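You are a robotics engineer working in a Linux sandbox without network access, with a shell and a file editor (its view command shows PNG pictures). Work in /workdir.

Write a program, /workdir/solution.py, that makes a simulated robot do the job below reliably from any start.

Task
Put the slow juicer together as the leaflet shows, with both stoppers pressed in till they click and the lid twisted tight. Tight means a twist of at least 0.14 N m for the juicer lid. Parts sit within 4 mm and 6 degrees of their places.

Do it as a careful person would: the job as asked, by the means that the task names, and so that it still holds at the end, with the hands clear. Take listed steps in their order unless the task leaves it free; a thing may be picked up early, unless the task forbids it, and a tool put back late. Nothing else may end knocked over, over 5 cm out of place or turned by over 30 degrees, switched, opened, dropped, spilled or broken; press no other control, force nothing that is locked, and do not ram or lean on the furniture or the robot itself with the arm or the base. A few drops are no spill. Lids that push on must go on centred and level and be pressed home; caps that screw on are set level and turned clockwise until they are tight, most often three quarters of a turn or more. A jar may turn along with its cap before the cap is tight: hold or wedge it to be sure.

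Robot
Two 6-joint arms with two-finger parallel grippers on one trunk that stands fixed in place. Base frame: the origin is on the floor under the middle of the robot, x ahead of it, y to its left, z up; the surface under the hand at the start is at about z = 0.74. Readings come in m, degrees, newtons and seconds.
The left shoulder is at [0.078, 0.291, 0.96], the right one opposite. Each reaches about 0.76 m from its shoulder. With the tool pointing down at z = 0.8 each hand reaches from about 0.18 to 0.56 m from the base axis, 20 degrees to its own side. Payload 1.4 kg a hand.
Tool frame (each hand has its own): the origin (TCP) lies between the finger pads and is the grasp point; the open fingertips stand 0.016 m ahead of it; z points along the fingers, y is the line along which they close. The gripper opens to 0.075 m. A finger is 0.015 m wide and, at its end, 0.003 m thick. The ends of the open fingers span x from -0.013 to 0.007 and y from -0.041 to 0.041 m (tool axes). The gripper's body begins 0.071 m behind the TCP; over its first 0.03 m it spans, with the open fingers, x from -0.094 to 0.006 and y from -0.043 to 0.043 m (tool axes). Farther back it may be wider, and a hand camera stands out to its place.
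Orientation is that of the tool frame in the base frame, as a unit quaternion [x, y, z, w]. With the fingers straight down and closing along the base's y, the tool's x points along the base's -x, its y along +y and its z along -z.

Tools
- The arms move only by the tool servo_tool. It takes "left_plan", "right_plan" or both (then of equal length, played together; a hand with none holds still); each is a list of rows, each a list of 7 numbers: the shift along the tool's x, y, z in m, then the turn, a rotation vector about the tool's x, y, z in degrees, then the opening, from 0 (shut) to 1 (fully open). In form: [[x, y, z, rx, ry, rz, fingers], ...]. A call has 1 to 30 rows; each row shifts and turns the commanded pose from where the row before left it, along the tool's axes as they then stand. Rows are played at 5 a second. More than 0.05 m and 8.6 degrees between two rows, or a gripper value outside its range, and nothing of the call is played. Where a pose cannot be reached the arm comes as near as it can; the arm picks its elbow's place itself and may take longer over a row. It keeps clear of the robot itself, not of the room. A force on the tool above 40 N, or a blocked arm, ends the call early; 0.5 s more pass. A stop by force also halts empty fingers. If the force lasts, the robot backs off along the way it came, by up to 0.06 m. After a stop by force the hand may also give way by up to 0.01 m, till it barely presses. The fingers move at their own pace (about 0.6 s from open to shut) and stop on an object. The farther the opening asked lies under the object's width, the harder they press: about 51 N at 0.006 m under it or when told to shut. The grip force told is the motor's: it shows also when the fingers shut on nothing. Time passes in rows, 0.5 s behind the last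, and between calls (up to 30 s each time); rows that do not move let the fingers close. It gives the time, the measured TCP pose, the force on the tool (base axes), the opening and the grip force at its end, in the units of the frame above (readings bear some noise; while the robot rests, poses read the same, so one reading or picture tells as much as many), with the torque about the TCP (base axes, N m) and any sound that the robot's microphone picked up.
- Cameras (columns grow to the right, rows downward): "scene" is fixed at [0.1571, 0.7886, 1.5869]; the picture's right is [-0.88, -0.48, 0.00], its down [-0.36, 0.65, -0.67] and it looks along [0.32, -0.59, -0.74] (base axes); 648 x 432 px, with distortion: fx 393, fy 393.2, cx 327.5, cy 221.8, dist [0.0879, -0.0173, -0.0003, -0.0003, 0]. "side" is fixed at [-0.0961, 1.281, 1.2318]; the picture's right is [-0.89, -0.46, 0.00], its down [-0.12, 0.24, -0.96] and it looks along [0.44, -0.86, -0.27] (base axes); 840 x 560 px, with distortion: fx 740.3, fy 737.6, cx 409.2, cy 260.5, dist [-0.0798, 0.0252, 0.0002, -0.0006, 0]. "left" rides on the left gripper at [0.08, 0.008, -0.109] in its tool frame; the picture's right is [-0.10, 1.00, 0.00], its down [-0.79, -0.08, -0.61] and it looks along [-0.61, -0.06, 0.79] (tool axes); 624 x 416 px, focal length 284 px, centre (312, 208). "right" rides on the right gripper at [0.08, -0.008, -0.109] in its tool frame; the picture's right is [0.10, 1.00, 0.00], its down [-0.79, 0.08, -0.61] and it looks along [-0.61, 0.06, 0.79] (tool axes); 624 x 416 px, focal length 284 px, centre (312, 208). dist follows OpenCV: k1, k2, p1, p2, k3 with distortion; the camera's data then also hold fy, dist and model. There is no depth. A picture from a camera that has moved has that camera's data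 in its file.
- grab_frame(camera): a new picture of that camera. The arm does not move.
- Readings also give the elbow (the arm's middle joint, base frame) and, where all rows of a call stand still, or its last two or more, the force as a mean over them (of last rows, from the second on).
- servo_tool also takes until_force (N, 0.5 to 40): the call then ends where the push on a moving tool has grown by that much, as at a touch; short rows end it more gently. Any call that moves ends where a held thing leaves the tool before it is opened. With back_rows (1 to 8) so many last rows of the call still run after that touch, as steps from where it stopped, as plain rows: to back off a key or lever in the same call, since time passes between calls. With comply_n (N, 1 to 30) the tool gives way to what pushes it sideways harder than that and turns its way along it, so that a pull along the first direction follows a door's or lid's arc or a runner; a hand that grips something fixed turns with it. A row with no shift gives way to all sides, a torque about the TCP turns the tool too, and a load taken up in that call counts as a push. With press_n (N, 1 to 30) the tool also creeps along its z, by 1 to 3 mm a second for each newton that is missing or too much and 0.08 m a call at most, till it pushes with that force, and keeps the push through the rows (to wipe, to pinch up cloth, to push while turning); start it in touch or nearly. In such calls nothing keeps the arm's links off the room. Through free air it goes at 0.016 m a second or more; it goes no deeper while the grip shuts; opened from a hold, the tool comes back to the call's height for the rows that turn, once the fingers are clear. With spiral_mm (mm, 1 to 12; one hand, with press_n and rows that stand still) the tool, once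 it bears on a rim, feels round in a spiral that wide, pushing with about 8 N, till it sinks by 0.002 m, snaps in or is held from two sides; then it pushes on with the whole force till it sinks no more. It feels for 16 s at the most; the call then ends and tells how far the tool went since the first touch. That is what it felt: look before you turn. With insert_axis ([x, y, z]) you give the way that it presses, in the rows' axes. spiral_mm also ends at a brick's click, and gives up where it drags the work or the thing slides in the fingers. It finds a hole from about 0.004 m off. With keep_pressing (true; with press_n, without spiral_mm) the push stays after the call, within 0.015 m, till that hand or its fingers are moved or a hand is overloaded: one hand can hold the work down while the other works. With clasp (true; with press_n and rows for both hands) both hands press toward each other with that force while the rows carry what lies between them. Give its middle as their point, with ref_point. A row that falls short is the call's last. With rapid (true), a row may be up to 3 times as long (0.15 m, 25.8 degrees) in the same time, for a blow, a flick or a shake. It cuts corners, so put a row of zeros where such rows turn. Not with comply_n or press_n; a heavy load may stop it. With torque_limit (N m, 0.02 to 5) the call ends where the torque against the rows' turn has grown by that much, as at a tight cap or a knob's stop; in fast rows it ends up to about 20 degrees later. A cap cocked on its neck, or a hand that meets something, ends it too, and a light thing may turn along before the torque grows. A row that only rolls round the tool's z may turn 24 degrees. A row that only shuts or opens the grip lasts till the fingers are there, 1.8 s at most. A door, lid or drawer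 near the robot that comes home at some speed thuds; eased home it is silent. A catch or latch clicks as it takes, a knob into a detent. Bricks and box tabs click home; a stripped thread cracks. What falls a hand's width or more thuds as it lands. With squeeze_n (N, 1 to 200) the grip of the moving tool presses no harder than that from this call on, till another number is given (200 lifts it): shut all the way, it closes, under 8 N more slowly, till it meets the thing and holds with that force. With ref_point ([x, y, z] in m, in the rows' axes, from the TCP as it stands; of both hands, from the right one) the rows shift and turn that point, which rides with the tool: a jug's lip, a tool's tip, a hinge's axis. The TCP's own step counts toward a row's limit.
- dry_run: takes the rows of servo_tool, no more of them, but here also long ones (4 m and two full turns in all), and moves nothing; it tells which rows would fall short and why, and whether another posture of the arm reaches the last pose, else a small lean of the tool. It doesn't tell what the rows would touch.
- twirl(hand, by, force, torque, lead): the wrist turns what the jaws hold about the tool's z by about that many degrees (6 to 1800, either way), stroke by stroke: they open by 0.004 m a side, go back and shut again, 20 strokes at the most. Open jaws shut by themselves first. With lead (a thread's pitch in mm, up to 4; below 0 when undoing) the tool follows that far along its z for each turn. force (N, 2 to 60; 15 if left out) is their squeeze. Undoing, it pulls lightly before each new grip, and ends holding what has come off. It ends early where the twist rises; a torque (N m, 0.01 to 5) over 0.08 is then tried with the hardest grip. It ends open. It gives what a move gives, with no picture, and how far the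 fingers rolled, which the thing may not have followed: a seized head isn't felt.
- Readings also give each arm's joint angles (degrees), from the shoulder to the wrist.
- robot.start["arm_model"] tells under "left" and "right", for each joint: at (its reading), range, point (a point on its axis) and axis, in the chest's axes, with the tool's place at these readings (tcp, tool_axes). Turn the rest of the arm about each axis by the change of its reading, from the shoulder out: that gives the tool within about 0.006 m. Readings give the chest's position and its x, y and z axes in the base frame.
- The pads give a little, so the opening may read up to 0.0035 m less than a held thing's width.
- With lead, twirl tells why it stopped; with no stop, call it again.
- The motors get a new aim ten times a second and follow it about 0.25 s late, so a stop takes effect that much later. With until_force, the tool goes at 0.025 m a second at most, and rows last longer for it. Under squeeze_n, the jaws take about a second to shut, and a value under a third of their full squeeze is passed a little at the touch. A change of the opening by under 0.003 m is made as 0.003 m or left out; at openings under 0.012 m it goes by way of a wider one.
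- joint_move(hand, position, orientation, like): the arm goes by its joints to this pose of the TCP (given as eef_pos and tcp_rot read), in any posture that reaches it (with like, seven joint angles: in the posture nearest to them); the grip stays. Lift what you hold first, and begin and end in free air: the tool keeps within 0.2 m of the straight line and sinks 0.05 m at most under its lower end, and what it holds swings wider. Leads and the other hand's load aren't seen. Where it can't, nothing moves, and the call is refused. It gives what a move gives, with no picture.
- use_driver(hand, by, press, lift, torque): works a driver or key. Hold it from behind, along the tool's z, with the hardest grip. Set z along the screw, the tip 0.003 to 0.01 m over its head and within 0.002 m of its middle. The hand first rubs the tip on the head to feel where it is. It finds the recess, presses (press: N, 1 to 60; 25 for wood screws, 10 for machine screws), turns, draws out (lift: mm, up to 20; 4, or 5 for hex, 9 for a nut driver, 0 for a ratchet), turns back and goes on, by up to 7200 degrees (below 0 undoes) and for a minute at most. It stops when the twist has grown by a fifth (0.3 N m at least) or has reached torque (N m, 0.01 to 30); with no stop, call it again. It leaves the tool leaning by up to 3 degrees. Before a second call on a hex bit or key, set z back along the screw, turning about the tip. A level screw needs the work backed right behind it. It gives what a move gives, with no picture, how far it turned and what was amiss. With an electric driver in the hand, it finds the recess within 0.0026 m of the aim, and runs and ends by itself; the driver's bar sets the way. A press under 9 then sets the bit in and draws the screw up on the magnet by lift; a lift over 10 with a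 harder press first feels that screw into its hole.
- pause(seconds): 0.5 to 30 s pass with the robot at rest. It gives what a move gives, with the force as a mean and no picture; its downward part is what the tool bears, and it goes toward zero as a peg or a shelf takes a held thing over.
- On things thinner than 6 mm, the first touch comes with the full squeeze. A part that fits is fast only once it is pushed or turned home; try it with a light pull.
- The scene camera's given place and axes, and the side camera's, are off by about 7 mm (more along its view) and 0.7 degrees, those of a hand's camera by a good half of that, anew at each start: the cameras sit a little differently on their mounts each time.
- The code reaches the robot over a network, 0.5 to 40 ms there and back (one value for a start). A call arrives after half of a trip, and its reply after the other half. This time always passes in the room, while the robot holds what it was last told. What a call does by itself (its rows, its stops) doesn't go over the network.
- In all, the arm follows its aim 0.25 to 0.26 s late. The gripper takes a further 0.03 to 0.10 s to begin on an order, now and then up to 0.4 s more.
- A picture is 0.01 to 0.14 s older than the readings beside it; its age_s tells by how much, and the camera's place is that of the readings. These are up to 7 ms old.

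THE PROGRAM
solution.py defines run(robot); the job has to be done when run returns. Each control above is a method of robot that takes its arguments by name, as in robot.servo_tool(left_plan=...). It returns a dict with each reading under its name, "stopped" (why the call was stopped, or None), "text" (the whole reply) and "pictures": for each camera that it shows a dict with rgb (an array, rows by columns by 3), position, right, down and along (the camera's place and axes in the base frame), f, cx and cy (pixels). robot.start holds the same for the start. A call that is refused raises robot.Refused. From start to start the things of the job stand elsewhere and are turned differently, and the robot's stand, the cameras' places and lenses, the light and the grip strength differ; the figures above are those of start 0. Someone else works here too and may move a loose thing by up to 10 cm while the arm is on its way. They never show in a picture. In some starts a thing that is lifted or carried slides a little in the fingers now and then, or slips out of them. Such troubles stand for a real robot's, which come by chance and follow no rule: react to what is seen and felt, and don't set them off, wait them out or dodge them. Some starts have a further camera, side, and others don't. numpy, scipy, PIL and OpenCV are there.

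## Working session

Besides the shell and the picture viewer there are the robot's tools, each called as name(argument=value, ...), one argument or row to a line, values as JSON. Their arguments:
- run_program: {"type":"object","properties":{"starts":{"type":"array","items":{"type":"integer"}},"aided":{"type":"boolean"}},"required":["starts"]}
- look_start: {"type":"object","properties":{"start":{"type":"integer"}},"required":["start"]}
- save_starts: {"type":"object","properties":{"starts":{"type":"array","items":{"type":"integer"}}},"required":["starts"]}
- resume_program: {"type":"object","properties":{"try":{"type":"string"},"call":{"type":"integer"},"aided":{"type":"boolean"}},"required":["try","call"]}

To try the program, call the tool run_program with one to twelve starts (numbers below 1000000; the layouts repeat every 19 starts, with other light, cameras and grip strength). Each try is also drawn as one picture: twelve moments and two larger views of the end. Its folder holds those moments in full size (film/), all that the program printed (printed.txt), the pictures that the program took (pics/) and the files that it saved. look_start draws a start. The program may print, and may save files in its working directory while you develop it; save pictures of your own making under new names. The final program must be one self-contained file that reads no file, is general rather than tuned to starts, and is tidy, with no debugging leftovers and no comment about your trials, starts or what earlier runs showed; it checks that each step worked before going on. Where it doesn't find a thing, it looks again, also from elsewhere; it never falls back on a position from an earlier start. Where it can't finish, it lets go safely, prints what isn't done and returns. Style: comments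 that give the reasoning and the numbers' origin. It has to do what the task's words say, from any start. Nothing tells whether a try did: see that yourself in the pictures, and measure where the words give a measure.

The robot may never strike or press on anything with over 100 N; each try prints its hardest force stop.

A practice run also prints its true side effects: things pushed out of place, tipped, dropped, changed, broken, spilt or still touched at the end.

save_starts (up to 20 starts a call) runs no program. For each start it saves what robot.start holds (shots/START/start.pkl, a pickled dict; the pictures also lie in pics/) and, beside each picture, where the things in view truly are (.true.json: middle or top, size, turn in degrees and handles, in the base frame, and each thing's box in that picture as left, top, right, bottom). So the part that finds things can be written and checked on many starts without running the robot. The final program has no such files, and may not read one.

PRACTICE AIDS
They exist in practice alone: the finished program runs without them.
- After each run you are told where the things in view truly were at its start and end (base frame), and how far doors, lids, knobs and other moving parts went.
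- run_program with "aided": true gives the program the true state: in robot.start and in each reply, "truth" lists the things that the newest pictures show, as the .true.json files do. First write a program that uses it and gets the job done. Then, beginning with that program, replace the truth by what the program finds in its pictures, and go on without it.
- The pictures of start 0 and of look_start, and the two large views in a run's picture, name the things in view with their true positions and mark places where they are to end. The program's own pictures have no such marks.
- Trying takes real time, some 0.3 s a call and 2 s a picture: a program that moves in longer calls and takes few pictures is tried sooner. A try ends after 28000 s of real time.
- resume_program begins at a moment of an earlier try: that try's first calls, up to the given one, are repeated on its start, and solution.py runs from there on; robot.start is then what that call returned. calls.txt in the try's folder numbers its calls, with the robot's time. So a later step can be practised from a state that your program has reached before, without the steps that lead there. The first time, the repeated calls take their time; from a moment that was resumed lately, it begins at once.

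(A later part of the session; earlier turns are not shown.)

```bash
cd /workdir && cat src/c_arm.py src/d_vision.py
```

```text
# ---------------------------------------------------------------------------
# The arms: geometry, and the errors that lie between their readings and the truth.
# ---------------------------------------------------------------------------

# Lengths and joint ranges are those of robot.start["arm_model"], the ranges less about 3 degrees.
UPPER_ARM, FOREARM, FOREARM_SET, WRIST = 0.264, 0.245, 0.06, 0.074
TOOL = shift(0.0437, 0, 0.1664)
JOINT_LOW = np.array([-145, -85, 22, -86, 5, -115]) * DEG  # 22: the elbow is straight at 14 degrees
JOINT_HIGH = np.array([170, 115, 172, 86, 175, 115]) * DEG
FULL_GAP = 0.075

# A finger in slices, in mm and tool axes, as measured in the hand's own picture:
# z, lowest x, highest x, and its thickness at those two.
FINGER = np.array([(16.5, -6, 5.5, 2.4, 2.4), (1.5, -19, 6, 3, 5.2), (-11, -31, 6, 3, 7.4), (-38, -57, 6, 4, 19),
                   (-46, -68, 7, 6, 22.5), (-56, -94, 7.7, 22.7, 22.7), (-66, -94, 7.7, 22.7, 22.7)]) * MM
# Its outline in that picture (x, distance from the pad's face, z), for finding the camera's mount.
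FINGER_OUTLINE = np.array([(-55.8, 3, -37.5), (-24.4, 0.5, -4.3), (-6.1, 0.1, 16.1), (5, 0.2, 16.7), (6, 2.4, 15.9),
                           (5.8, 5.2, 1.5), (6, 7.4, -11.3), (5.5, 22.1, -45.4), (7.7, 22.7, -54)]) * MM
CARRIAGE = np.array([(x, y, z) for x in (-94, 7) for y in (-52, 52) for z in (-101, -66)]) * MM


def finger_slices(gap, levels=FINGER[:, 0]):
    """Corners of the fingers' slices: (finger, slice, corner, xyz)."""
    x0, x1, t0, t1 = (np.interp(-levels, -FINGER[:, 0], column) for column in FINGER.T[1:])
    one = np.array([(x0, 0 * t0, levels), (x1, 0 * t1, levels), (x1, t1, levels), (x0, t0, levels)])
    one = one.transpose(2, 0, 1) + [0, gap / 2, 0]
    return np.array([one, one * [1, -1, 1]])


@lru_cache
def hand_balls(gap):
    """The hand as balls (x, y, z, radius) in tool axes; dense and small at the fingertips."""
    balls = []
    for finger in finger_slices(gap, np.array([16.5, 12, 7, 1.5, -5, -12, -20, -29, -38, -47, -56, -65]) * MM):
        for corners in finger:
            spacing = 0.007 + 0.14 * (FINGER[0, 0] - corners[0, 2])
            for a, b in zip(corners, np.roll(corners, -1, 0)):
                n = int(np.ceil(norm(b - a) / spacing))
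                balls += [(*(a + (b - a) * i / n), 0) for i in range(n)]
    balls += [(x, y, -0.083, 0.018) for x in (-0.08, -0.056, -0.032, -0.008) for y in np.linspace(-0.036, 0.036, 4)]
    balls += [(-0.0437, 0, z, 0.031) for z in (-0.11, -0.135, -0.16, -0.18)]  # the gripper's motor
    balls += [(x, 0, -0.128, 0.009) for x in np.arange(-0.005, 0.075, 0.012)]  # the camera's boom
    return np.array(balls + [(0.089, 0, -0.121, 0.021)])  # the camera


# Balls on the links: link number, place in that link's axes, radius.
LINK_BALLS = np.array([(0, 0, 0, -0.06, 0.045), (1, 0, 0, 0, 0.05), (2, 0, 0, 0, 0.05), (3, 0, 0, 0, 0.04)]
                      + [(1, 0, 0, z, 0.038) for z in (0.055, 0.105, 0.16, 0.21)]
                      + [(2, -FOREARM_SET, 0, z, 0.036) for z in (0.03, 0.075, 0.12, 0.16, 0.2)]
                      + [(3, -0.047, 0, WRIST, 0.037), (3, -0.03, 0, 0.03, 0.03)])


class Arm:
    """One arm. Its share of the world's state vector holds the errors of its readings."""
    # Joint offsets, pose of the foot, sag per N m, camera mount, and what is left at any one posture.
    OFFSET, FOOT, SAG, MOUNT, LOCAL = slice(0, 6), slice(6, 12), slice(12, 18), slice(18, 24), slice(24, 30)
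    # Their means and spreads, from comparing readings with pictures of known things.
    MEAN = np.r_[np.zeros(10), -0.7 * DEG, 0, np.array([0, 0.03, 0.07, 0.3, 0.5, 0]) * DEG, np.zeros(12)]
    SPREAD = np.r_[np.array([0.6, 0.7, 0.8, 2.2, 1.5, 3.2]) * DEG, spread(7, 7, 0.5, 0.3),
                   np.array([0.01, 0.04, 0.08, 0.2, 0.3, 0.01]) * DEG, spread(3, 5, 0.3, 0.3),
                   spread(0.6, 0.6, 0.2, 0.2)]

    def __init__(self, world, name):
        self.world, self.name = world, name
        self.side = 1 if name == "left" else -1
        self.shoulder = np.array([0.06, 0.3 * self.side, 0.96])
        self.state = world.enlarge(self.MEAN, self.SPREAD)
        right = unit(np.array([-0.097 * self.side, 0.995, 0]))
        along = unit(np.array([-0.608, -0.0592 * self.side, 0.7915]))
        self.mount = frame(np.c_[right, np.cross(along, right), along], (0.08, 0.0075 * self.side, -0.109))
        self.read(world.robot.start)
        self.aim, self.opening = self.reading, FULL_GAP
        self.q_seen = self.q
        self.load = None

    def read(self, reply):
        axes = Rotation.from_quat(reply[self.name + "_tcp_rot"]).as_matrix()
        self.reading = frame(axes, reply[self.name + "_eef_pos"])
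        self.q = self.solve(self.reading)
        self.gap = reply[self.name + "_finger_gap"]
        self.force = np.array(reply[self.name + "_wrist_force"])

    def links(self, q):
        """Frames of the six links and the tool, by the arm's drawing."""
        q, side = np.moveaxis(q, -1, 0), self.side
        frames = [shift(*self.shoulder) @ turn(Z, -side * q[0])]
        for link in (shift(0.02) @ turn(Y, q[1]), shift(z=UPPER_ARM) @ turn(Y, q[2]),
                     shift(-FOREARM_SET, 0, FOREARM) @ turn(Y, q[3]),
                     shift(z=WRIST) @ turn(X, side * (np.pi / 2 - q[4])), turn(Z, -side * q[5]), TOOL):
            frames.append(frames[-1] @ link)
        return frames

    def solve(self, tool):
        """Joint angles for a tool pose, elbow up. Out of reach, the elbow comes out straight."""
        wrist = tool @ inv(TOOL)
        x, y, z = np.moveaxis(wrist[..., :3, 3] - self.shoulder, -1, 0)
        bearing = np.arctan2(y, x)
        axes = turn(Z, -bearing) @ wrist
        pitch = wrap(np.arctan2(axes[..., 0, 2], axes[..., 2, 2]) - 0.75 * np.pi) + 0.75 * np.pi
        out, up = np.hypot(x, y) - 0.02 - WRIST * np.sin(pitch), z - WRIST * np.cos(pitch)
        forearm = np.hypot(FOREARM, FOREARM_SET)
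        bend = np.arccos(np.clip((out ** 2 + up ** 2 - UPPER_ARM ** 2 - forearm ** 2) / (2 * UPPER_ARM * forearm), -1, 1))
        lift = np.arctan2(out, up) - np.arctan2(forearm * np.sin(bend), UPPER_ARM + forearm * np.cos(bend))
        elbow = bend + np.arctan2(FOREARM_SET, FOREARM)
        return np.stack([-self.side * bearing, lift, elbow, pitch - lift - elbow,
                         np.pi / 2 + self.side * np.arcsin(np.clip(axes[..., 1, 2], -1, 1)),
                         -self.side * np.arctan2(axes[..., 1, 0], axes[..., 1, 1])], -1)

    def joint_error(self, q, errors):
        """The joints' offsets, and their sag under the links' weight (kg and places fitted to pictures)."""
        frames, torque = self.links(q), np.zeros(np.shape(q))
        for link, mass, place in ((1, 1.4, (0, 0, 0.13)), (2, 0.98, (-0.05, 0, 0.12)),
                                  (3, 0.47, (0, 0, 0.06)), (5, 1.0, (0.01, 0, 0.07))):
            for joint in range(1, min(link, 4) + 1):
                axis = frames[joint][..., :3, Y] if joint < 4 else -self.side * frames[joint][..., :3, X]
                lever = apply(frames[link], place) - frames[joint][..., :3, 3]
                torque[..., joint] += 9.81 * mass * np.cross(lever, axis)[..., Z]
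        return errors[..., self.OFFSET] + errors[..., self.SAG] * torque

    def foot(self, errors):
        return shift(*self.shoulder) @ nudge(errors[..., self.FOOT]) @ shift(*-self.shoulder)

    def true_links(self, q, state=None):
        errors = (self.world.state if state is None else state)[..., self.state]
        frames = self.foot(errors) @ np.array(self.links(q + self.joint_error(q, errors)))
        frames[-1] = frames[-1] @ nudge(errors[..., self.LOCAL])
        return frames

    def pose(self, state=None):
        """Where the tool truly is."""
        return self.true_links(self.q, state)[-1]

    def joints_for(self, tool):
        """The joint readings at which the tool truly has this pose, and their room to the limits."""
        errors = self.world.state[self.state]
        q = self.solve(inv(self.foot(errors)) @ tool @ inv(nudge(errors[self.LOCAL])))
        q = q - self.joint_error(q, errors)
        return q, np.minimum(q - JOINT_LOW, JOINT_HIGH - q).min(-1)

    def link_balls(self, frames):
        places = [apply(frames[int(ball[0])], ball[1:4]) for ball in LINK_BALLS]
        return np.stack(places, -2), LINK_BALLS[:, 4]

    def balls(self):
        """The whole arm, coarsely, where it stands."""
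        frames, hand = self.true_links(self.q), hand_balls(round(self.gap, 3))
        hand = np.vstack([hand[hand[:, 3] > 0], [(-0.03, 0, -0.04, 0.055), (0, 0, 0, 0.012 + self.gap / 2)]])
        places, radii = self.link_balls(frames)
        return np.vstack([places, apply(frames[-1], hand[:, :3])]), np.r_[radii, hand[:, 3]]


# ---------------------------------------------------------------------------
# Pictures, and fitting a shape's edges to them.
# ---------------------------------------------------------------------------

class View:
    """A picture without distortion, in opponent colours, with the robot masked out."""

    def __init__(self, picture):
        rgb, self.f = picture["rgb"], picture["f"]
        if "dist" in picture:
            lens, ideal = (np.array([[self.f, 0, picture["cx"]], [0, fy, picture["cy"]], [0, 0, 1]])
                           for fy in (picture["fy"], self.f))
            rgb = cv2.undistort(rgb, lens, np.array(picture["dist"]), None, ideal)
        self.centre = np.array([picture["cx"], picture["cy"]]) - 0.5  # pixel centres are whole numbers here
        self.given = frame(np.c_[picture["right"], picture["down"], picture["along"]], picture["position"])
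        # Table, walls and floor are grey and fill the brighter half: they set white balance and exposure.
        sample = rgb[::4, ::4].reshape(-1, 3).astype(float)
        grey = np.median(sample[sample.sum(1) > np.percentile(sample.sum(1), 45)], 0)
        self.colour = cv2.transform((rgb * (0.55 / grey)).astype(np.float32), OPPONENT)
        self.covered = (rgb.max(2) == 0).astype(np.uint8) if "dist" in picture else np.zeros(rgb.shape[:2], np.uint8)
        self.own_hand = np.zeros_like(self.covered)
        self.to_tool = np.eye(4)
        self.slopes = {}

    def pixels(self, points):
        return points[..., :2] / np.maximum(points[..., 2:], 1e-3) * self.f + self.centre

    def at(self, image, pixels, outside=0):
        grid = pixels.astype(np.float32).reshape(len(pixels), -1, 2)
        values = cv2.remap(image, grid, None, cv2.INTER_LINEAR, borderValue=outside)
        return values.reshape(pixels.shape[:-1] + image.shape[2:])

    def cover_balls(self, places, radii):
        for place, radius in zip(places, radii):
            if place[2] > 1.5 * radius:
                size = radius * self.f * norm(place) / place[2] ** 2 + 3
                cv2.circle(self.covered, tuple(self.pixels(place).astype(int).tolist()), int(size), 1, -1)

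    def cover_hand(self, mount, gap):
        """Draws the camera's own hand. All of it lies at x below 8 mm in tool axes."""
        self.to_tool = mount
        pieces = [finger[i:i + 2].reshape(-1, 3) for finger in finger_slices(gap) for i in range(len(FINGER) - 1)]
        for corners in pieces + [CARRIAGE]:
            hull = cv2.convexHull(np.round(self.pixels(apply(inv(mount), corners))).astype(np.int32))
            cv2.fillConvexPoly(self.own_hand, hull, 1)
        self.near_hand = cv2.dilate(self.own_hand, np.ones((9, 9), np.uint8))

    def shows(self, points):
        """Whether points in camera axes are in the picture and not behind the robot."""
        pixels = self.pixels(points)
        inside = np.all((pixels > 3) & (pixels < np.array(self.covered.shape[::-1]) - 4), -1) & (points[:, 2] > 0.03)
        u, v = np.round(pixels[inside]).astype(int).T
        hidden = self.covered[v, u] > 0
        if self.own_hand.any():
            hidden |= (self.near_hand[v, u] > 0) & (apply(self.to_tool, points[inside])[:, X] < 8 * MM)
        inside[inside] = ~hidden
        return inside

    def slope(self, blur):
        """The picture's gradient to the right and downward."""
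        if blur not in self.slopes:
            smooth = cv2.GaussianBlur(self.colour, (0, 0), blur)
            self.slopes[blur] = [cv2.Sobel(smooth, -1, i, 1 - i, scale=blur / 8) for i in (1, 0)]
        return self.slopes[blur]


def cast_scene(scene, rays):
    """Like Shape.cast, for (shape, pose in camera axes) pairs; the last column tells which was hit."""
    hits = np.tile([np.inf, GREY, 0, -1, -1], (len(rays), 1))
    for k, (shape, pose) in enumerate(scene):
        middle, radius = shape.ball()
        middle = apply(pose, middle)
        i = np.flatnonzero(middle @ middle - (rays @ middle) ** 2 < radius ** 2)
        if len(i):
            own = shape.cast(inv(pose)[:3, 3], rays[i] @ pose[:3, :3])
            nearer = own[:, 0] < hits[i, 0]
            hits[i[nearer], :4], hits[i[nearer], 4] = own[nearer], k
    return hits


class Edges:
    """Points on a thing's edges, with the direction and the colour step that the picture should show."""

    def __init__(self, view, pose, points, tangents, steps, weights):
        self.view, self.pose, self.points, self.steps, self.weights = view, pose, points, steps, weights
        seen = apply(pose, points)
        self.pixels = view.pixels(seen)
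        along = unit(view.pixels(apply(pose, points + 1e-4 * tangents)) - self.pixels)
        self.normals = np.c_[-along[:, 1], along[:, 0]]
        # How far each point moves across its edge, in pixels, for a step of the thing in its own axes.
        rate = np.c_[self.normals, -(self.normals * seen[:, :2]).sum(1) / seen[:, 2]] * view.f / seen[:, 2:]
        rate = rate @ pose[:3, :3]
        self.rates = np.c_[rate, np.cross(points, rate)]
        size = norm(steps, axis=1)
        self.clear = size == 0  # an edge of clear plastic may be lighter or darker than what is behind it
        self.needed = np.clip(0.25 * size, 0.02, 0.08)

    @classmethod
    def of_shape(cls, view, shape, pose, others, spacing=4):
        eye = inv(pose)[:3, 3]
        points, tangents, paints = shape.outline(eye, spacing * max(norm(eye - shape.ball()[0]), 0.1) / view.f)
        keep = view.shows(apply(pose, points))
        points, tangents, clear = points[keep], tangents[keep], paints[keep] == CLEAR
        seen = apply(pose, points)
        depth = norm(seen, axis=1)
        across = np.cross(seen / depth[:, None], tangents @ pose[:3, :3].T)
        # A ray just to each side of a point tells whether it is in sight, and which paints meet there.
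        offset = unit(across) * (0.8 * depth / view.f)[:, None]
        a, b = np.split(cast_scene([(shape, pose)] + others, unit(np.vstack([seen + offset, seen - offset]))), 2)
        near, far = np.minimum(a[:, 0], b[:, 0]), np.maximum(a[:, 0], b[:, 0])
        own = np.where(a[:, 0] < b[:, 0], a[:, 4], b[:, 4]) == 0
        divides = np.any(a[:, 3:] != b[:, 3:], 1) | (far > near + 4 * MM)
        keep = np.where(clear, near > depth - 3 * MM, own & divides & (abs(near - depth) < 15 * MM))
        keep &= (far > depth - 3 * MM) & (norm(across, axis=1) > 0.3)
        keep &= (near > depth - 5 * MM) | (abs(tangents[:, Z]) > 0.1)
        if len(points):
            before_hand = view.at(view.own_hand, view.pixels(seen)) > 0
            for hit in a, b:
                hit[before_hand & (hit[:, 0] > depth + 0.03), 1:3] = BLACK, 0
        # The light comes from above. Where colours differ, brightness counts for less, as it varies more.
        lit = [PAINT[hit[:, 1].astype(int)] * np.where(hit[:, 1] == GREY, 1, 0.8 + 0.3 * hit[:, 2])[:, None]
               for hit in (a, b)]
        steps = lit[0] - lit[1]
        steps[:, 0] *= np.where(norm(steps[:, 1:], axis=1) > 0.1, 0.4, 1)
        steps[clear] = 0
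        keep &= clear | (norm(steps, axis=1) > 0.02)
        weights = np.where(clear | (a[:, 1] == b[:, 1]), 0.3, 1)
        return cls(view, pose, points[keep], tangents[keep], steps[keep], weights[keep])

    @classmethod
    def of_fingers(cls, view, pose, gap):
        shares = (np.arange(5)[:, None, None] + 0.5) / 5
        tangents = np.diff(FINGER_OUTLINE, axis=0)
        points = (FINGER_OUTLINE[:-1] + shares * tangents + [0, gap / 2, 0]).reshape(-1, 3)
        tangents = np.tile(unit(tangents), (5, 1))
        points, tangents = np.vstack([points, points * [1, -1, 1]]), np.vstack([tangents, tangents * [-1, 1, -1]])
        return cls(view, pose, points, tangents, np.tile([-0.3, 0, 0], (len(points), 1)), np.ones(len(points)))

    def agreement(self, change):
        """How much a colour change, of shape (points, any, 3), is like the expected step."""
        return np.where(self.clear[:, None], norm(change, axis=2), np.einsum("ntc,nc->nt", change, unit(self.steps)))

    def scores(self, poses, blur):
        """How well the edges fall on the picture's at each of these poses."""
        pixels = self.view.pixels(apply(poses, self.points)).swapaxes(0, 1)
        right, down = (self.view.at(slope, pixels) for slope in self.view.slope(blur))
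        change = right * self.normals[:, 0, None, None] + down * self.normals[:, 1, None, None]
        strength = self.agreement(change) / (0.7 * self.needed[:, None])
        return self.weights @ (strength / (1 + abs(strength))) / self.weights.sum()

    def probe(self, reach):
        """Finds the picture's edges along each normal: their offsets, and strengths from 0 to 1."""
        t = np.arange(-reach - 1.5, reach + 1.6, 0.5)
        line = self.pixels[:, None] + self.normals[:, None] * t[:, None]
        along = self.normals[:, None, ::-1] * [-1, 1]
        profile = sum(self.view.at(self.view.colour, line + k * along) for k in (-1.3, 0, 1.3)) / 3
        change = profile[:, 4:] - profile[:, :-4]
        step = self.agreement((change[:, :-2] + 2 * change[:, 1:-1] + change[:, 2:]) / 4) / self.needed[:, None]
        a, b, c = step[:, :-2], step[:, 1:-1], step[:, 2:]
        peak = (b > a) & (b >= c) & (b > 0.3)
        self.offsets = t[4:-4] + 0.25 * (a - c) / np.where(peak, a - 2 * b + c, -1)
        self.strengths = np.where(peak, b * b / (1 + b * b), 0)

    def match(self, step, sigma):
        """For the thing moved by a step: the offset of the likeliest edge at each point, and its credit."""
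        credit = self.strengths * np.exp(-0.5 * ((self.offsets - (self.rates @ step)[:, None]) / sigma) ** 2)
        best = np.arange(len(credit)), credit.argmax(1)
        return self.offsets[best], credit[best]


class Fit:
    """A thing's pose in camera axes, fitted to one picture, starting from a pose with a covariance."""
    FEWEST = 12  # edge points

    def __init__(self, edges_at, pose, covariance):
        self.pose, self.quality, self.support = pose, 0.0, 0.0
        edges = edges_at(pose, 6)
        self.in_sight = len(edges.points) >= self.FEWEST
        if not self.in_sight:
            return
        self.search(edges, covariance)
        prior = inv(covariance)
        for sigma in 2.5, 1.5, 1.0:
            edges = edges_at(self.pose, 4)
            if len(edges.points) < self.FEWEST:
                return
            edges.probe(int(2 * sigma) + 1)
            back, step = step_between(self.pose, pose), np.zeros(6)
            for _ in range(3):
                offsets, credit = edges.match(step, sigma)
                # Neighbouring points err alike, so each counts as good to about 1.5 pixels only.
                weighted = edges.rates.T * credit * edges.weights / 2
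                information, pull = weighted @ edges.rates, weighted @ offsets
                step = np.linalg.solve(information + prior, pull + prior @ back)
            self.pose = self.pose @ nudge(step)
        self.edges, self.credit = edges, edges.match(step, 1.0)[1]
        self.support = edges.weights.sum()
        self.quality = self.credit @ edges.weights / self.support
        # What the picture alone says, as a step from the fitted pose, with the shapes' own errors added.
        self.noise = inv(information + np.diag(spread(100, 100, 60, 60) ** -2))
        self.step = self.noise @ (pull - information @ step)
        sight = 0.004 * (inv(self.pose)[:3, 3])
        self.noise += np.diag(spread(0.3, 0.3, 0.4, 0.4) ** 2)
        self.noise[:3, :3] += np.outer(sight, sight)

    def search(self, edges, covariance):
        """Where the edges may be several pixels off, tries random poses and closes in on the best."""
        random, origin, best = np.random.default_rng(0), self.pose, np.zeros(6)
        root = np.linalg.cholesky(covariance)
        doubt, scale = np.sqrt(np.mean(np.sum((edges.rates @ root) ** 2, 1))), 1.0
        while doubt * scale > 1.5:
            steps = best + scale * random.normal(size=(800 if scale == 1 else 300, 6)) @ root.T
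            steps[0] = best
            scores = edges.scores(origin @ nudge(steps), 4 if doubt * scale > 12 else 2 if doubt * scale > 4 else 1.3)
            best = steps[np.argmax(scores - 0.004 * np.sum((steps @ inv(root).T) ** 2, 1))]
            scale *= 0.55
        self.pose = origin @ nudge(best)
```

```bash
cd /workdir && cat src/e_world.py src/f_hand.py src/g_plan.py
```

```text
# ---------------------------------------------------------------------------
# What is known: one Kalman filter over the errors of arms and cameras and the poses of all parts.
# ---------------------------------------------------------------------------

STANDING = spread(1, 0.15, 0.15, 1)  # doubt about a part that stands on the table


class Part:
    """A thing whose pose is reckoned from the table, from the hand that holds it, or from the base."""

    def __init__(self, world, name):
        self.world, self.name = world, name
        self.shape = SHAPES["stopper" if "stopper" in name else name]
        self.state = world.enlarge(np.zeros(6), STANDING)
        self.known, self.parent, self.rest, self.play = False, None, np.eye(4), STANDING
        self.misses = 0
        self.step = STEPS.get(name)

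    def pose(self, state=None):
        own = self.rest @ nudge((self.world.state if state is None else state)[..., self.state])
        return own if self.parent is None else self.parent.pose(state) @ own

    def put(self, pose, doubt, parent=None, play=None):
        """Starts afresh from this pose. Play is how far the part may have shifted between two looks."""
        self.known, self.parent, self.misses = True, parent, 0
        self.rest = pose if parent is None else inv(parent.pose()) @ pose
        self.play = doubt if play is None else play
        self.world.forget(self.state, 0, doubt)
        self.world.state[self.state] = 0


class World:
    GOOD = 0.33  # share of a shape's edges that a picture has to confirm

    def __init__(self, robot):
        self.robot, self.state, self.covariance = robot, np.zeros(0), np.zeros((0, 0))
        self.arms = [Hand(self, "left"), Hand(self, "right")]
        self.room_cameras = {name: self.enlarge(np.zeros(6), spread(7, 12, 0.7, 0.7))
                             for name in ("scene", "side") if name in robot.start["pictures"]}
        self.parts = {name: Part(self, name) for name in ["base", *STEPS]}
        self.base = self.parts["base"]
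        self.fixtures = [(SHAPES["stand"], shift(z=TABLE))]

    def enlarge(self, mean, doubt):
        start = len(self.state)
        self.state = np.r_[self.state, mean]
        self.covariance = np.pad(self.covariance, (0, len(mean)))
        self.covariance[start:, start:] = np.diag(doubt ** 2)
        return np.arange(start, len(self.state))

    def forget(self, indices, keep, doubt):
        """Scales what is known about these states and adds new doubt."""
        self.covariance[indices] *= keep
        self.covariance[:, indices] *= keep
        self.covariance[indices, indices] += doubt ** 2

    def follow(self, arm, q):
        """An arm's local error fades as its joints move; 10 degrees is a guess at how fast."""
        keep, local = np.exp(-norm(q - arm.q_seen) / (10 * DEG)), arm.state[Arm.LOCAL]
        self.state[local] *= keep
        self.forget(local, keep, Arm.SPREAD[Arm.LOCAL] * np.sqrt(1 - keep ** 2))
        arm.q_seen = q

    def known_parts(self):
        return [part for part in self.parts.values() if part.known]

    def view(self, camera, picture=None):
        view = View(picture or self.robot.grab_frame(camera=camera)["pictures"][camera])
        view.name, view.arm = camera, next((arm for arm in self.arms if arm.name == camera), None)
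        if view.arm:
            view.q, view.gap = view.arm.q, view.arm.gap
            view.cover_hand(view.arm.mount @ nudge(self.state[view.arm.state[Arm.MOUNT]]), view.gap)
        for arm in self.arms:
            places, radii = arm.balls()
            count = len(LINK_BALLS) if arm is view.arm else len(radii)
            view.cover_balls(apply(inv(self.camera(view)), places[:count]), radii[:count])
        return view

    def camera(self, view, state=None):
        state = self.state if state is None else state
        if view.arm is None:
            return view.given @ nudge(state[..., self.room_cameras[view.name]])
        return view.arm.true_links(view.q, state)[-1] @ view.arm.mount @ nudge(state[..., view.arm.state[Arm.MOUNT]])

    def linearise(self, pose_for):
        """A pose that depends on the state, and its step per change of the state."""
        poses = pose_for(self.state + 1e-6 * np.eye(len(self.state) + 1, len(self.state), -1))
        return poses[0], step_between(poses[0], poses[1:]).T / 1e-6

    def absorb(self, pose_for, fit, gate=np.inf):
        """Kalman update with a fitted pose, twice over as the first errors are large. False if it jars."""
        before = self.state
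        for _ in range(2):
            pose, rates = self.linearise(pose_for)
            surprise = step_between(pose, fit.pose) + fit.step + rates @ (self.state - before)
            weight = inv(rates @ self.covariance @ rates.T + fit.noise)
            fit.jar = surprise @ weight @ surprise
            if fit.jar > gate:
                self.state = before
                return False
            gain = self.covariance @ rates.T @ weight
            self.state = before + gain @ surprise
        self.covariance -= gain @ rates @ self.covariance
        self.covariance = (self.covariance + self.covariance.T) / 2
        return True

    def scene(self, view, without=None):
        to_camera = inv(self.camera(view))
        things = self.fixtures + [(part.shape, part.pose()) for part in self.known_parts() if part is not without]
        return [(shape, to_camera @ pose) for shape, pose in things]

    def fit_fingers(self, view):
        def pose_for(state):
            return inv(view.arm.mount @ nudge(state[..., view.arm.state[Arm.MOUNT]]))

        pose, rates = self.linearise(pose_for)
        fit = Fit(lambda at, _: Edges.of_fingers(view, at, view.gap), pose, rates @ self.covariance @ rates.T)
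        if fit.quality > self.GOOD:
            self.absorb(pose_for, fit, 30)
        return fit

    def fit_part(self, view, part, loose):
        """Looks for a part near where it is thought to be; a loose one may have shifted by its play."""
        def pose_for(state):
            return inv(self.camera(view, state)) @ part.pose(state)

        others = self.scene(view, part)
        pose, rates = self.linearise(pose_for)
        doubt = rates @ self.covariance @ rates.T + np.diag((spread(0.3, 0.3, 0.3, 0.3) + loose * part.play) ** 2)
        fit = Fit(lambda at, spacing: Edges.of_shape(view, part.shape, at, others, spacing), pose, doubt)
        fit.good = fit.quality > self.GOOD
        if fit.good and not self.absorb(pose_for, fit, 25):
            fit.good = loose
            if loose:
                self.forget(part.state, 1, part.play)
                fit.good = self.absorb(pose_for, fit, 40)
        if fit.in_sight:
            part.misses = 0 if fit.good else part.misses + 1
        return fit

    def study(self, view, loose=()):
        """Updates everything from one picture. The landmarks go first, the largest of them ahead."""
        if view.arm:
            self.follow(view.arm, view.q)
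        to_camera, fits = inv(self.camera(view)), {}

        def size(part):
            middle, radius = part.shape.ball()
            middle = apply(to_camera @ part.pose(), middle)
            off_axis = np.arccos(unit(middle)[Z]) - np.arcsin(min(radius / norm(middle), 1))
            return radius / norm(middle) * (off_axis < 50 * DEG) * (0.3 if part.name in FAINT else 1)

        for part in sorted(self.known_parts(), key=lambda part: (part in loose, -size(part))):
            if part in loose or size(part) > 0.02:
                fits[part] = self.fit_part(view, part, part in loose)
        return fits


FAINT = ("juice cup", "bowl")

# ---------------------------------------------------------------------------
# Moving an arm without touching anything.
# ---------------------------------------------------------------------------

def eased(length):
    """Shares of a way that is so many full rows long; it starts and ends gently, or the soft joints swing."""
    count = int(length) + 3
    speed = np.minimum(np.minimum(np.arange(count), np.arange(count)[::-1]) + 0.7, 2.5)
    return np.cumsum(speed) / speed.sum()


class Hand(Arm):
    TRAVEL_ROOM = 15 * MM  # kept on the way: the tool sags by a centimetre while it moves

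    @property
    def other(self):
        return next(arm for arm in self.world.arms if arm is not self)

    def clearance(self, q, gap, skip=(), load=None, extra=()):
        """For each row of joint readings, the least distance to anything, up to 3 cm.

        The load is a shape with its pose in tool axes; extra are more shapes with their poses."""
        frames, hand = self.true_links(q), hand_balls(round(gap, 3))
        if load:
            rim = apply(load[1], load[0].skin)
            hand = np.vstack([hand, np.c_[rim, np.zeros(len(rim))]])
        links, link_radii = self.link_balls(frames)
        outer = LINK_BALLS[:, 0] >= 2
        places = np.concatenate([apply(frames[-1], hand[:, :3]), links[:, outer]], 1)
        radii = np.r_[hand[:, 3], link_radii[outer]]
        # The fingertips have to go down to the table for flat parts, so they get 3 mm of credit there.
        least = np.minimum((places[..., Z] - radii - TABLE + 3 * MM * (radii == 0)).min(1), 0.03)
        low, high = (places - radii[:, None]).min(1) - 0.03, (places + radii[:, None]).max(1) + 0.03
        things = [(part.shape, part.pose()) for part in self.world.known_parts()
                  if part is not self.load and part not in skip]
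        for shape, pose in things + self.world.fixtures + list(extra):
            corners = apply(pose, shape.corners)
            start, end = corners.min(0), corners.max(0)
            near = np.flatnonzero(np.all((low < end) & (high > start), 1))
            reach = radii[:, None] + 0.03
            i, j = np.nonzero(np.all((places[near] + reach > start) & (places[near] - reach < end), 2))
            np.minimum.at(least, near[i], shape.distance(apply(inv(pose), places[near[i], j])) - radii[j])
        # The other arm and this arm's own first links, against the larger balls and a tenth of the small ones.
        coarse = (radii > 0) | (np.arange(len(radii)) % 10 == 0)
        there, sizes = self.other.balls()
        gaps = cdist(places[:, coarse].reshape(-1, 3), there) - sizes - 0.02
        least = np.minimum(least, (gaps.min(1).reshape(len(q), -1) - radii[coarse]).min(1))
        coarse[len(hand):] = False
        coarse &= np.r_[abs(hand[:, X] + TOOL[0, 3]) > 0.04, np.zeros(outer.sum(), bool)]
        inner = LINK_BALLS[:, 0] <= 2
        gaps = norm(places[:, coarse, None] - links[:, None, inner], axis=3) - link_radii[inner]
        return np.minimum(least, (gaps.min(2) - radii[coarse]).min(1))

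    def carried(self):
        return self.load and (self.load.shape, inv(self.pose()) @ self.load.pose())

    def length(self, a, b):
        """About how far the hand goes between two postures; the factors are the joints' levers in m."""
        return norm((a - b) * [0.55, 0.55, 0.45, 0.25, 0.2, 0.16], axis=-1)

    def route(self, goal):
        """Postures to go through to the goal: the shortest free way among some raised and random ones."""
        random, ends, load = np.random.default_rng(0), np.array([self.q, goal]), self.carried()
        gap, tools = max(self.gap, self.opening), self.true_links(ends)[-1]
        room = np.minimum(self.TRAVEL_ROOM, self.clearance(ends, gap, load=load) - 1.5 * MM)
        nodes, banned = ends, []
        for count in 0, 40, 160:
            if count:
                vias = between(*tools, random.choice([0, 0, 0.25, 0.5, 0.75, 1, 1], count))
                vias[:, :3, 3] += random.normal([0, 0, 0.08], [0.04, 0.04, 0.06], (count, 3)) * random.uniform(0.4, 2, (count, 1))
                vias[:, :2, 3] += (self.shoulder[:2] - vias[:, :2, 3]) * random.uniform(0, 0.25, (count, 1))
                q = np.clip(self.joints_for(vias)[0], JOINT_LOW, JOINT_HIGH)
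                nodes = np.vstack([nodes, q[self.clearance(q, gap, load=load) > self.TRAVEL_ROOM]])
            cost = self.length(nodes[:, None], nodes) + 0.05
            free = set()
            for _ in range(150):
                for i, j in banned:
                    cost[i, j] = cost[j, i] = 0
                total, previous = dijkstra(cost, indices=1, return_predecessors=True)
                if np.isinf(total[0]):
                    break
                way = [0]
                while way[-1] != 1:
                    way.append(previous[way[-1]])
                for i, j in zip(way, way[1:]):
                    if (i, j) not in free:
                        q = np.linspace(nodes[i], nodes[j], int(cost[i, j] / 0.012) + 1)
                        # Near an end that is itself close to something, the room asked for grows gradually.
                        needed = np.minimum((room + 0.15 * self.length(q[:, None], ends)).min(1), self.TRAVEL_ROOM)
                        if np.any(self.clearance(q, gap, load=load) < needed):
                            banned.append((i, j))
                            break
                        free.add((i, j))
                else:
                    return nodes[way[1:]]
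        raise Trouble(f"the {self.name} hand finds no free way")

    def play(self, aims, **options):
        """Sends the rows that lead through these poses, given as the readings show them."""
        aims = np.array([self.aim, *aims])
        steps = step_between(aims[:-1], aims[1:]) / [1, 1, 1, DEG, DEG, DEG]
        rows = [[*step, self.opening / FULL_GAP] for step in steps.tolist()]
        self.aim = aims[-1]
        for part in np.array_split(rows, -(-len(rows) // 30)):
            reply = self.world.robot.servo_tool(**{self.name + "_plan": part.tolist()}, **options)
            for arm in self.world.arms:
                arm.read(reply)
            self.reply = reply
            if reply["stopped"] or any("out of reach" in key for key in reply):
                self.aim = self.reading
                return False
        return True

    def travel(self, goal):
        """Goes by a free way to these joint readings."""
        q, aims = self.q, []
        for via in self.route(goal):
            # A row may be 0.05 m and 8.6 degrees long; a load is carried at three quarters of that pace.
            tools = self.links(np.linspace(q, via, 21))[-1]
            steps = 20 * step_between(tools[:-1], tools[1:]) / np.repeat([0.046, 8 * DEG], 3)
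            length = norm(steps.reshape(-1, 3), axis=1).max() / (0.75 if self.load else 1)
            aims += list(self.links(q + np.outer(np.r_[eased(length), 1], via - q))[-1])
            q = via
        if not self.play(aims):
            raise Trouble(f"the {self.name} hand was stopped on its way: {self.reply['stopped']}")

    def aim_for(self, tool):
        q, room = self.joints_for(tool)
        if np.min(room) < -2 * DEG:
            raise Trouble(f"the {self.name} hand can't reach that far")
        return self.links(q)[-1]

    def slide(self, tool, pace=20 * MM, **options):
        """Goes straight to a true tool pose. False if something stopped it."""
        goal = self.aim_for(tool)
        step = step_between(self.aim, goal)
        length = max(norm(step[:3]) / pace, norm(step[3:]) / (5 * DEG))
        return self.play(between(self.aim, goal, eased(length)), **options)

    def settle(self, tool, up=1.5 * MM):
        """The joints stick a millimetre or two short of their aim: moves the aim on by what is missing."""
        goal = self.aim_for(tool)
        for _ in range(4):
            missing = goal[:3, 3] - self.reading[:3, 3]
            if norm(missing[:2]) < 0.6 * MM and abs(missing[Z]) < up or norm(missing) > 12 * MM:
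                return
            self.play([shift(*0.7 * missing) @ self.aim])

    def fingers(self, opening, **options):
        self.opening = opening
        self.play([self.aim], **options)

    def look(self, *loose):
        return self.world.study(self.world.view(self.name), loose)


# ---------------------------------------------------------------------------
# Choosing hand and grip. The arms are short for this table, so most grips have to be tilted.
# ---------------------------------------------------------------------------

TILTS = np.arange(-10, 86, 5) * DEG
HEADINGS = np.arange(0, 360, 10) * DEG
PAD, PAD_RADIUS = np.array([-2, 0, 9]) * MM, 7.5 * MM  # the largest circle on a fingertip, in tool axes
Grip = namedtuple("Grip", "tool width cost")  # the tool's pose in the part's axes, at heading 0


def grips_for(part):
    grips = []
    for rank, (wall, width, lowest) in enumerate(np.array(part.step.grips) * MM):
        for offset in sorted({-wall, wall}):
            for tilt in TILTS:
                height = lowest + PAD_RADIUS * (np.cos(tilt) + abs(np.sin(tilt)))
                tool = tool_at(0, offset, height, 0, tilt) @ shift(*-PAD)
                # At about 25 degrees the camera has a good view of both the part and what lies below it.
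                grips.append(Grip(tool, width, rank + ((tilt - 25 * DEG) / (40 * DEG)) ** 2))
    return grips


def backed_off(tool, distance):
    """The empty hand comes and goes halfway between upright and along its fingers."""
    away = unit([0, 0, 1] - tool[..., :3, Z]) * distance
    return shift(*np.moveaxis(away, -1, 0)) @ tool


def opening_for(grip, spare):
    return min(grip.width + 2 * spare, FULL_GAP)


def stance_costs(hand, part, pose, grips, rise, spare):
    """Cost of taking or leaving the part at this pose, for each grip and heading; infinite where it can't be.

    The hand has to fit there open by spare a side, to back off, and to rise with the part."""
    costs = np.full((len(grips), len(HEADINGS)), np.inf)
    tools = pose @ turn(Z, HEADINGS) @ np.array([grip.tool for grip in grips])[:, None]
    widths = np.array([grip.width for grip in grips])
    for grip in {grip.width: grip for grip in grips}.values():
        g, h = np.nonzero((widths == grip.width)[:, None] & (hand.joints_for(tools)[1] > 0))
        room, gap = np.full(len(g), np.inf), np.full(len(g), np.inf)
        moves = [(backed_off, distance * MM) for distance in (0, 12, 28, 50)]
        moves += [(raised, height) for height in np.linspace(rise, 0, int(rise / 0.03) + 1, endpoint=False)]
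        for move, distance in moves:
            if not len(g):
                break
            q, joint_room = hand.joints_for(move(tools[g, h], distance))
            if move is raised:
                free = hand.clearance(q, grip.width, skip=[part])
            else:
                free = hand.clearance(q, opening_for(grip, spare), skip=[part], extra=[(part.shape, pose)])
            room, gap = np.minimum(room, joint_room), np.minimum(gap, free)
            keep = (room > 0) & (gap > 1 * MM)
            g, h, room, gap = g[keep], h[keep], room[keep], gap[keep]
        swivel = hand.joints_for(tools[g, h])[0][:, 4:] - [np.pi / 2, 0]
        costs[g, h] = (3 * np.exp(-room / (4 * DEG)) + 6 * np.exp(-gap / (2.5 * MM)) + 0.3 * (swivel ** 2).sum(1))
    return costs


def raised(pose, height):
    return shift(z=height) @ pose


def seat_of(part):
    """The part's final pose. Only base and bowl have a yaw that counts."""
    return part.world.parts[part.step.support].pose() @ shift(part.step.x * MM, 0, part.step.z * MM)


Carry = namedtuple("Carry", "hand grip heading yaw goal cost")  # goal None: the seat; yaw is added to the goal's


def best_carry(hand, part, grips, take, leave, goal):
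    """The cheapest way to join a stance for taking and one for leaving."""
    own = np.array([grip.cost for grip in grips])[:, None]
    if part.name == "bowl":
        total = own + take + leave
        g, h = np.unravel_index(total.argmin(), total.shape)
        return Carry(hand, grips[g], HEADINGS[h], 0, goal, total[g, h])
    total = own[:, 0] + take.min(1) + leave.min(1)
    g = total.argmin()
    heading = HEADINGS[take[g].argmin()]
    return Carry(hand, grips[g], heading, HEADINGS[leave[g].argmin()] - heading, goal, total[g])


def plan_carry(part):
    grips, carries = grips_for(part), []
    for hand in part.world.arms:
        take = stance_costs(hand, part, part.pose(), grips, 0.04, 9 * MM)
        leave = stance_costs(hand, part, seat_of(part), grips, (part.step.over + 15) * MM, 5 * MM)
        carries.append(best_carry(hand, part, grips, take, leave, None))
    return min(carries, key=lambda carry: carry.cost)
```

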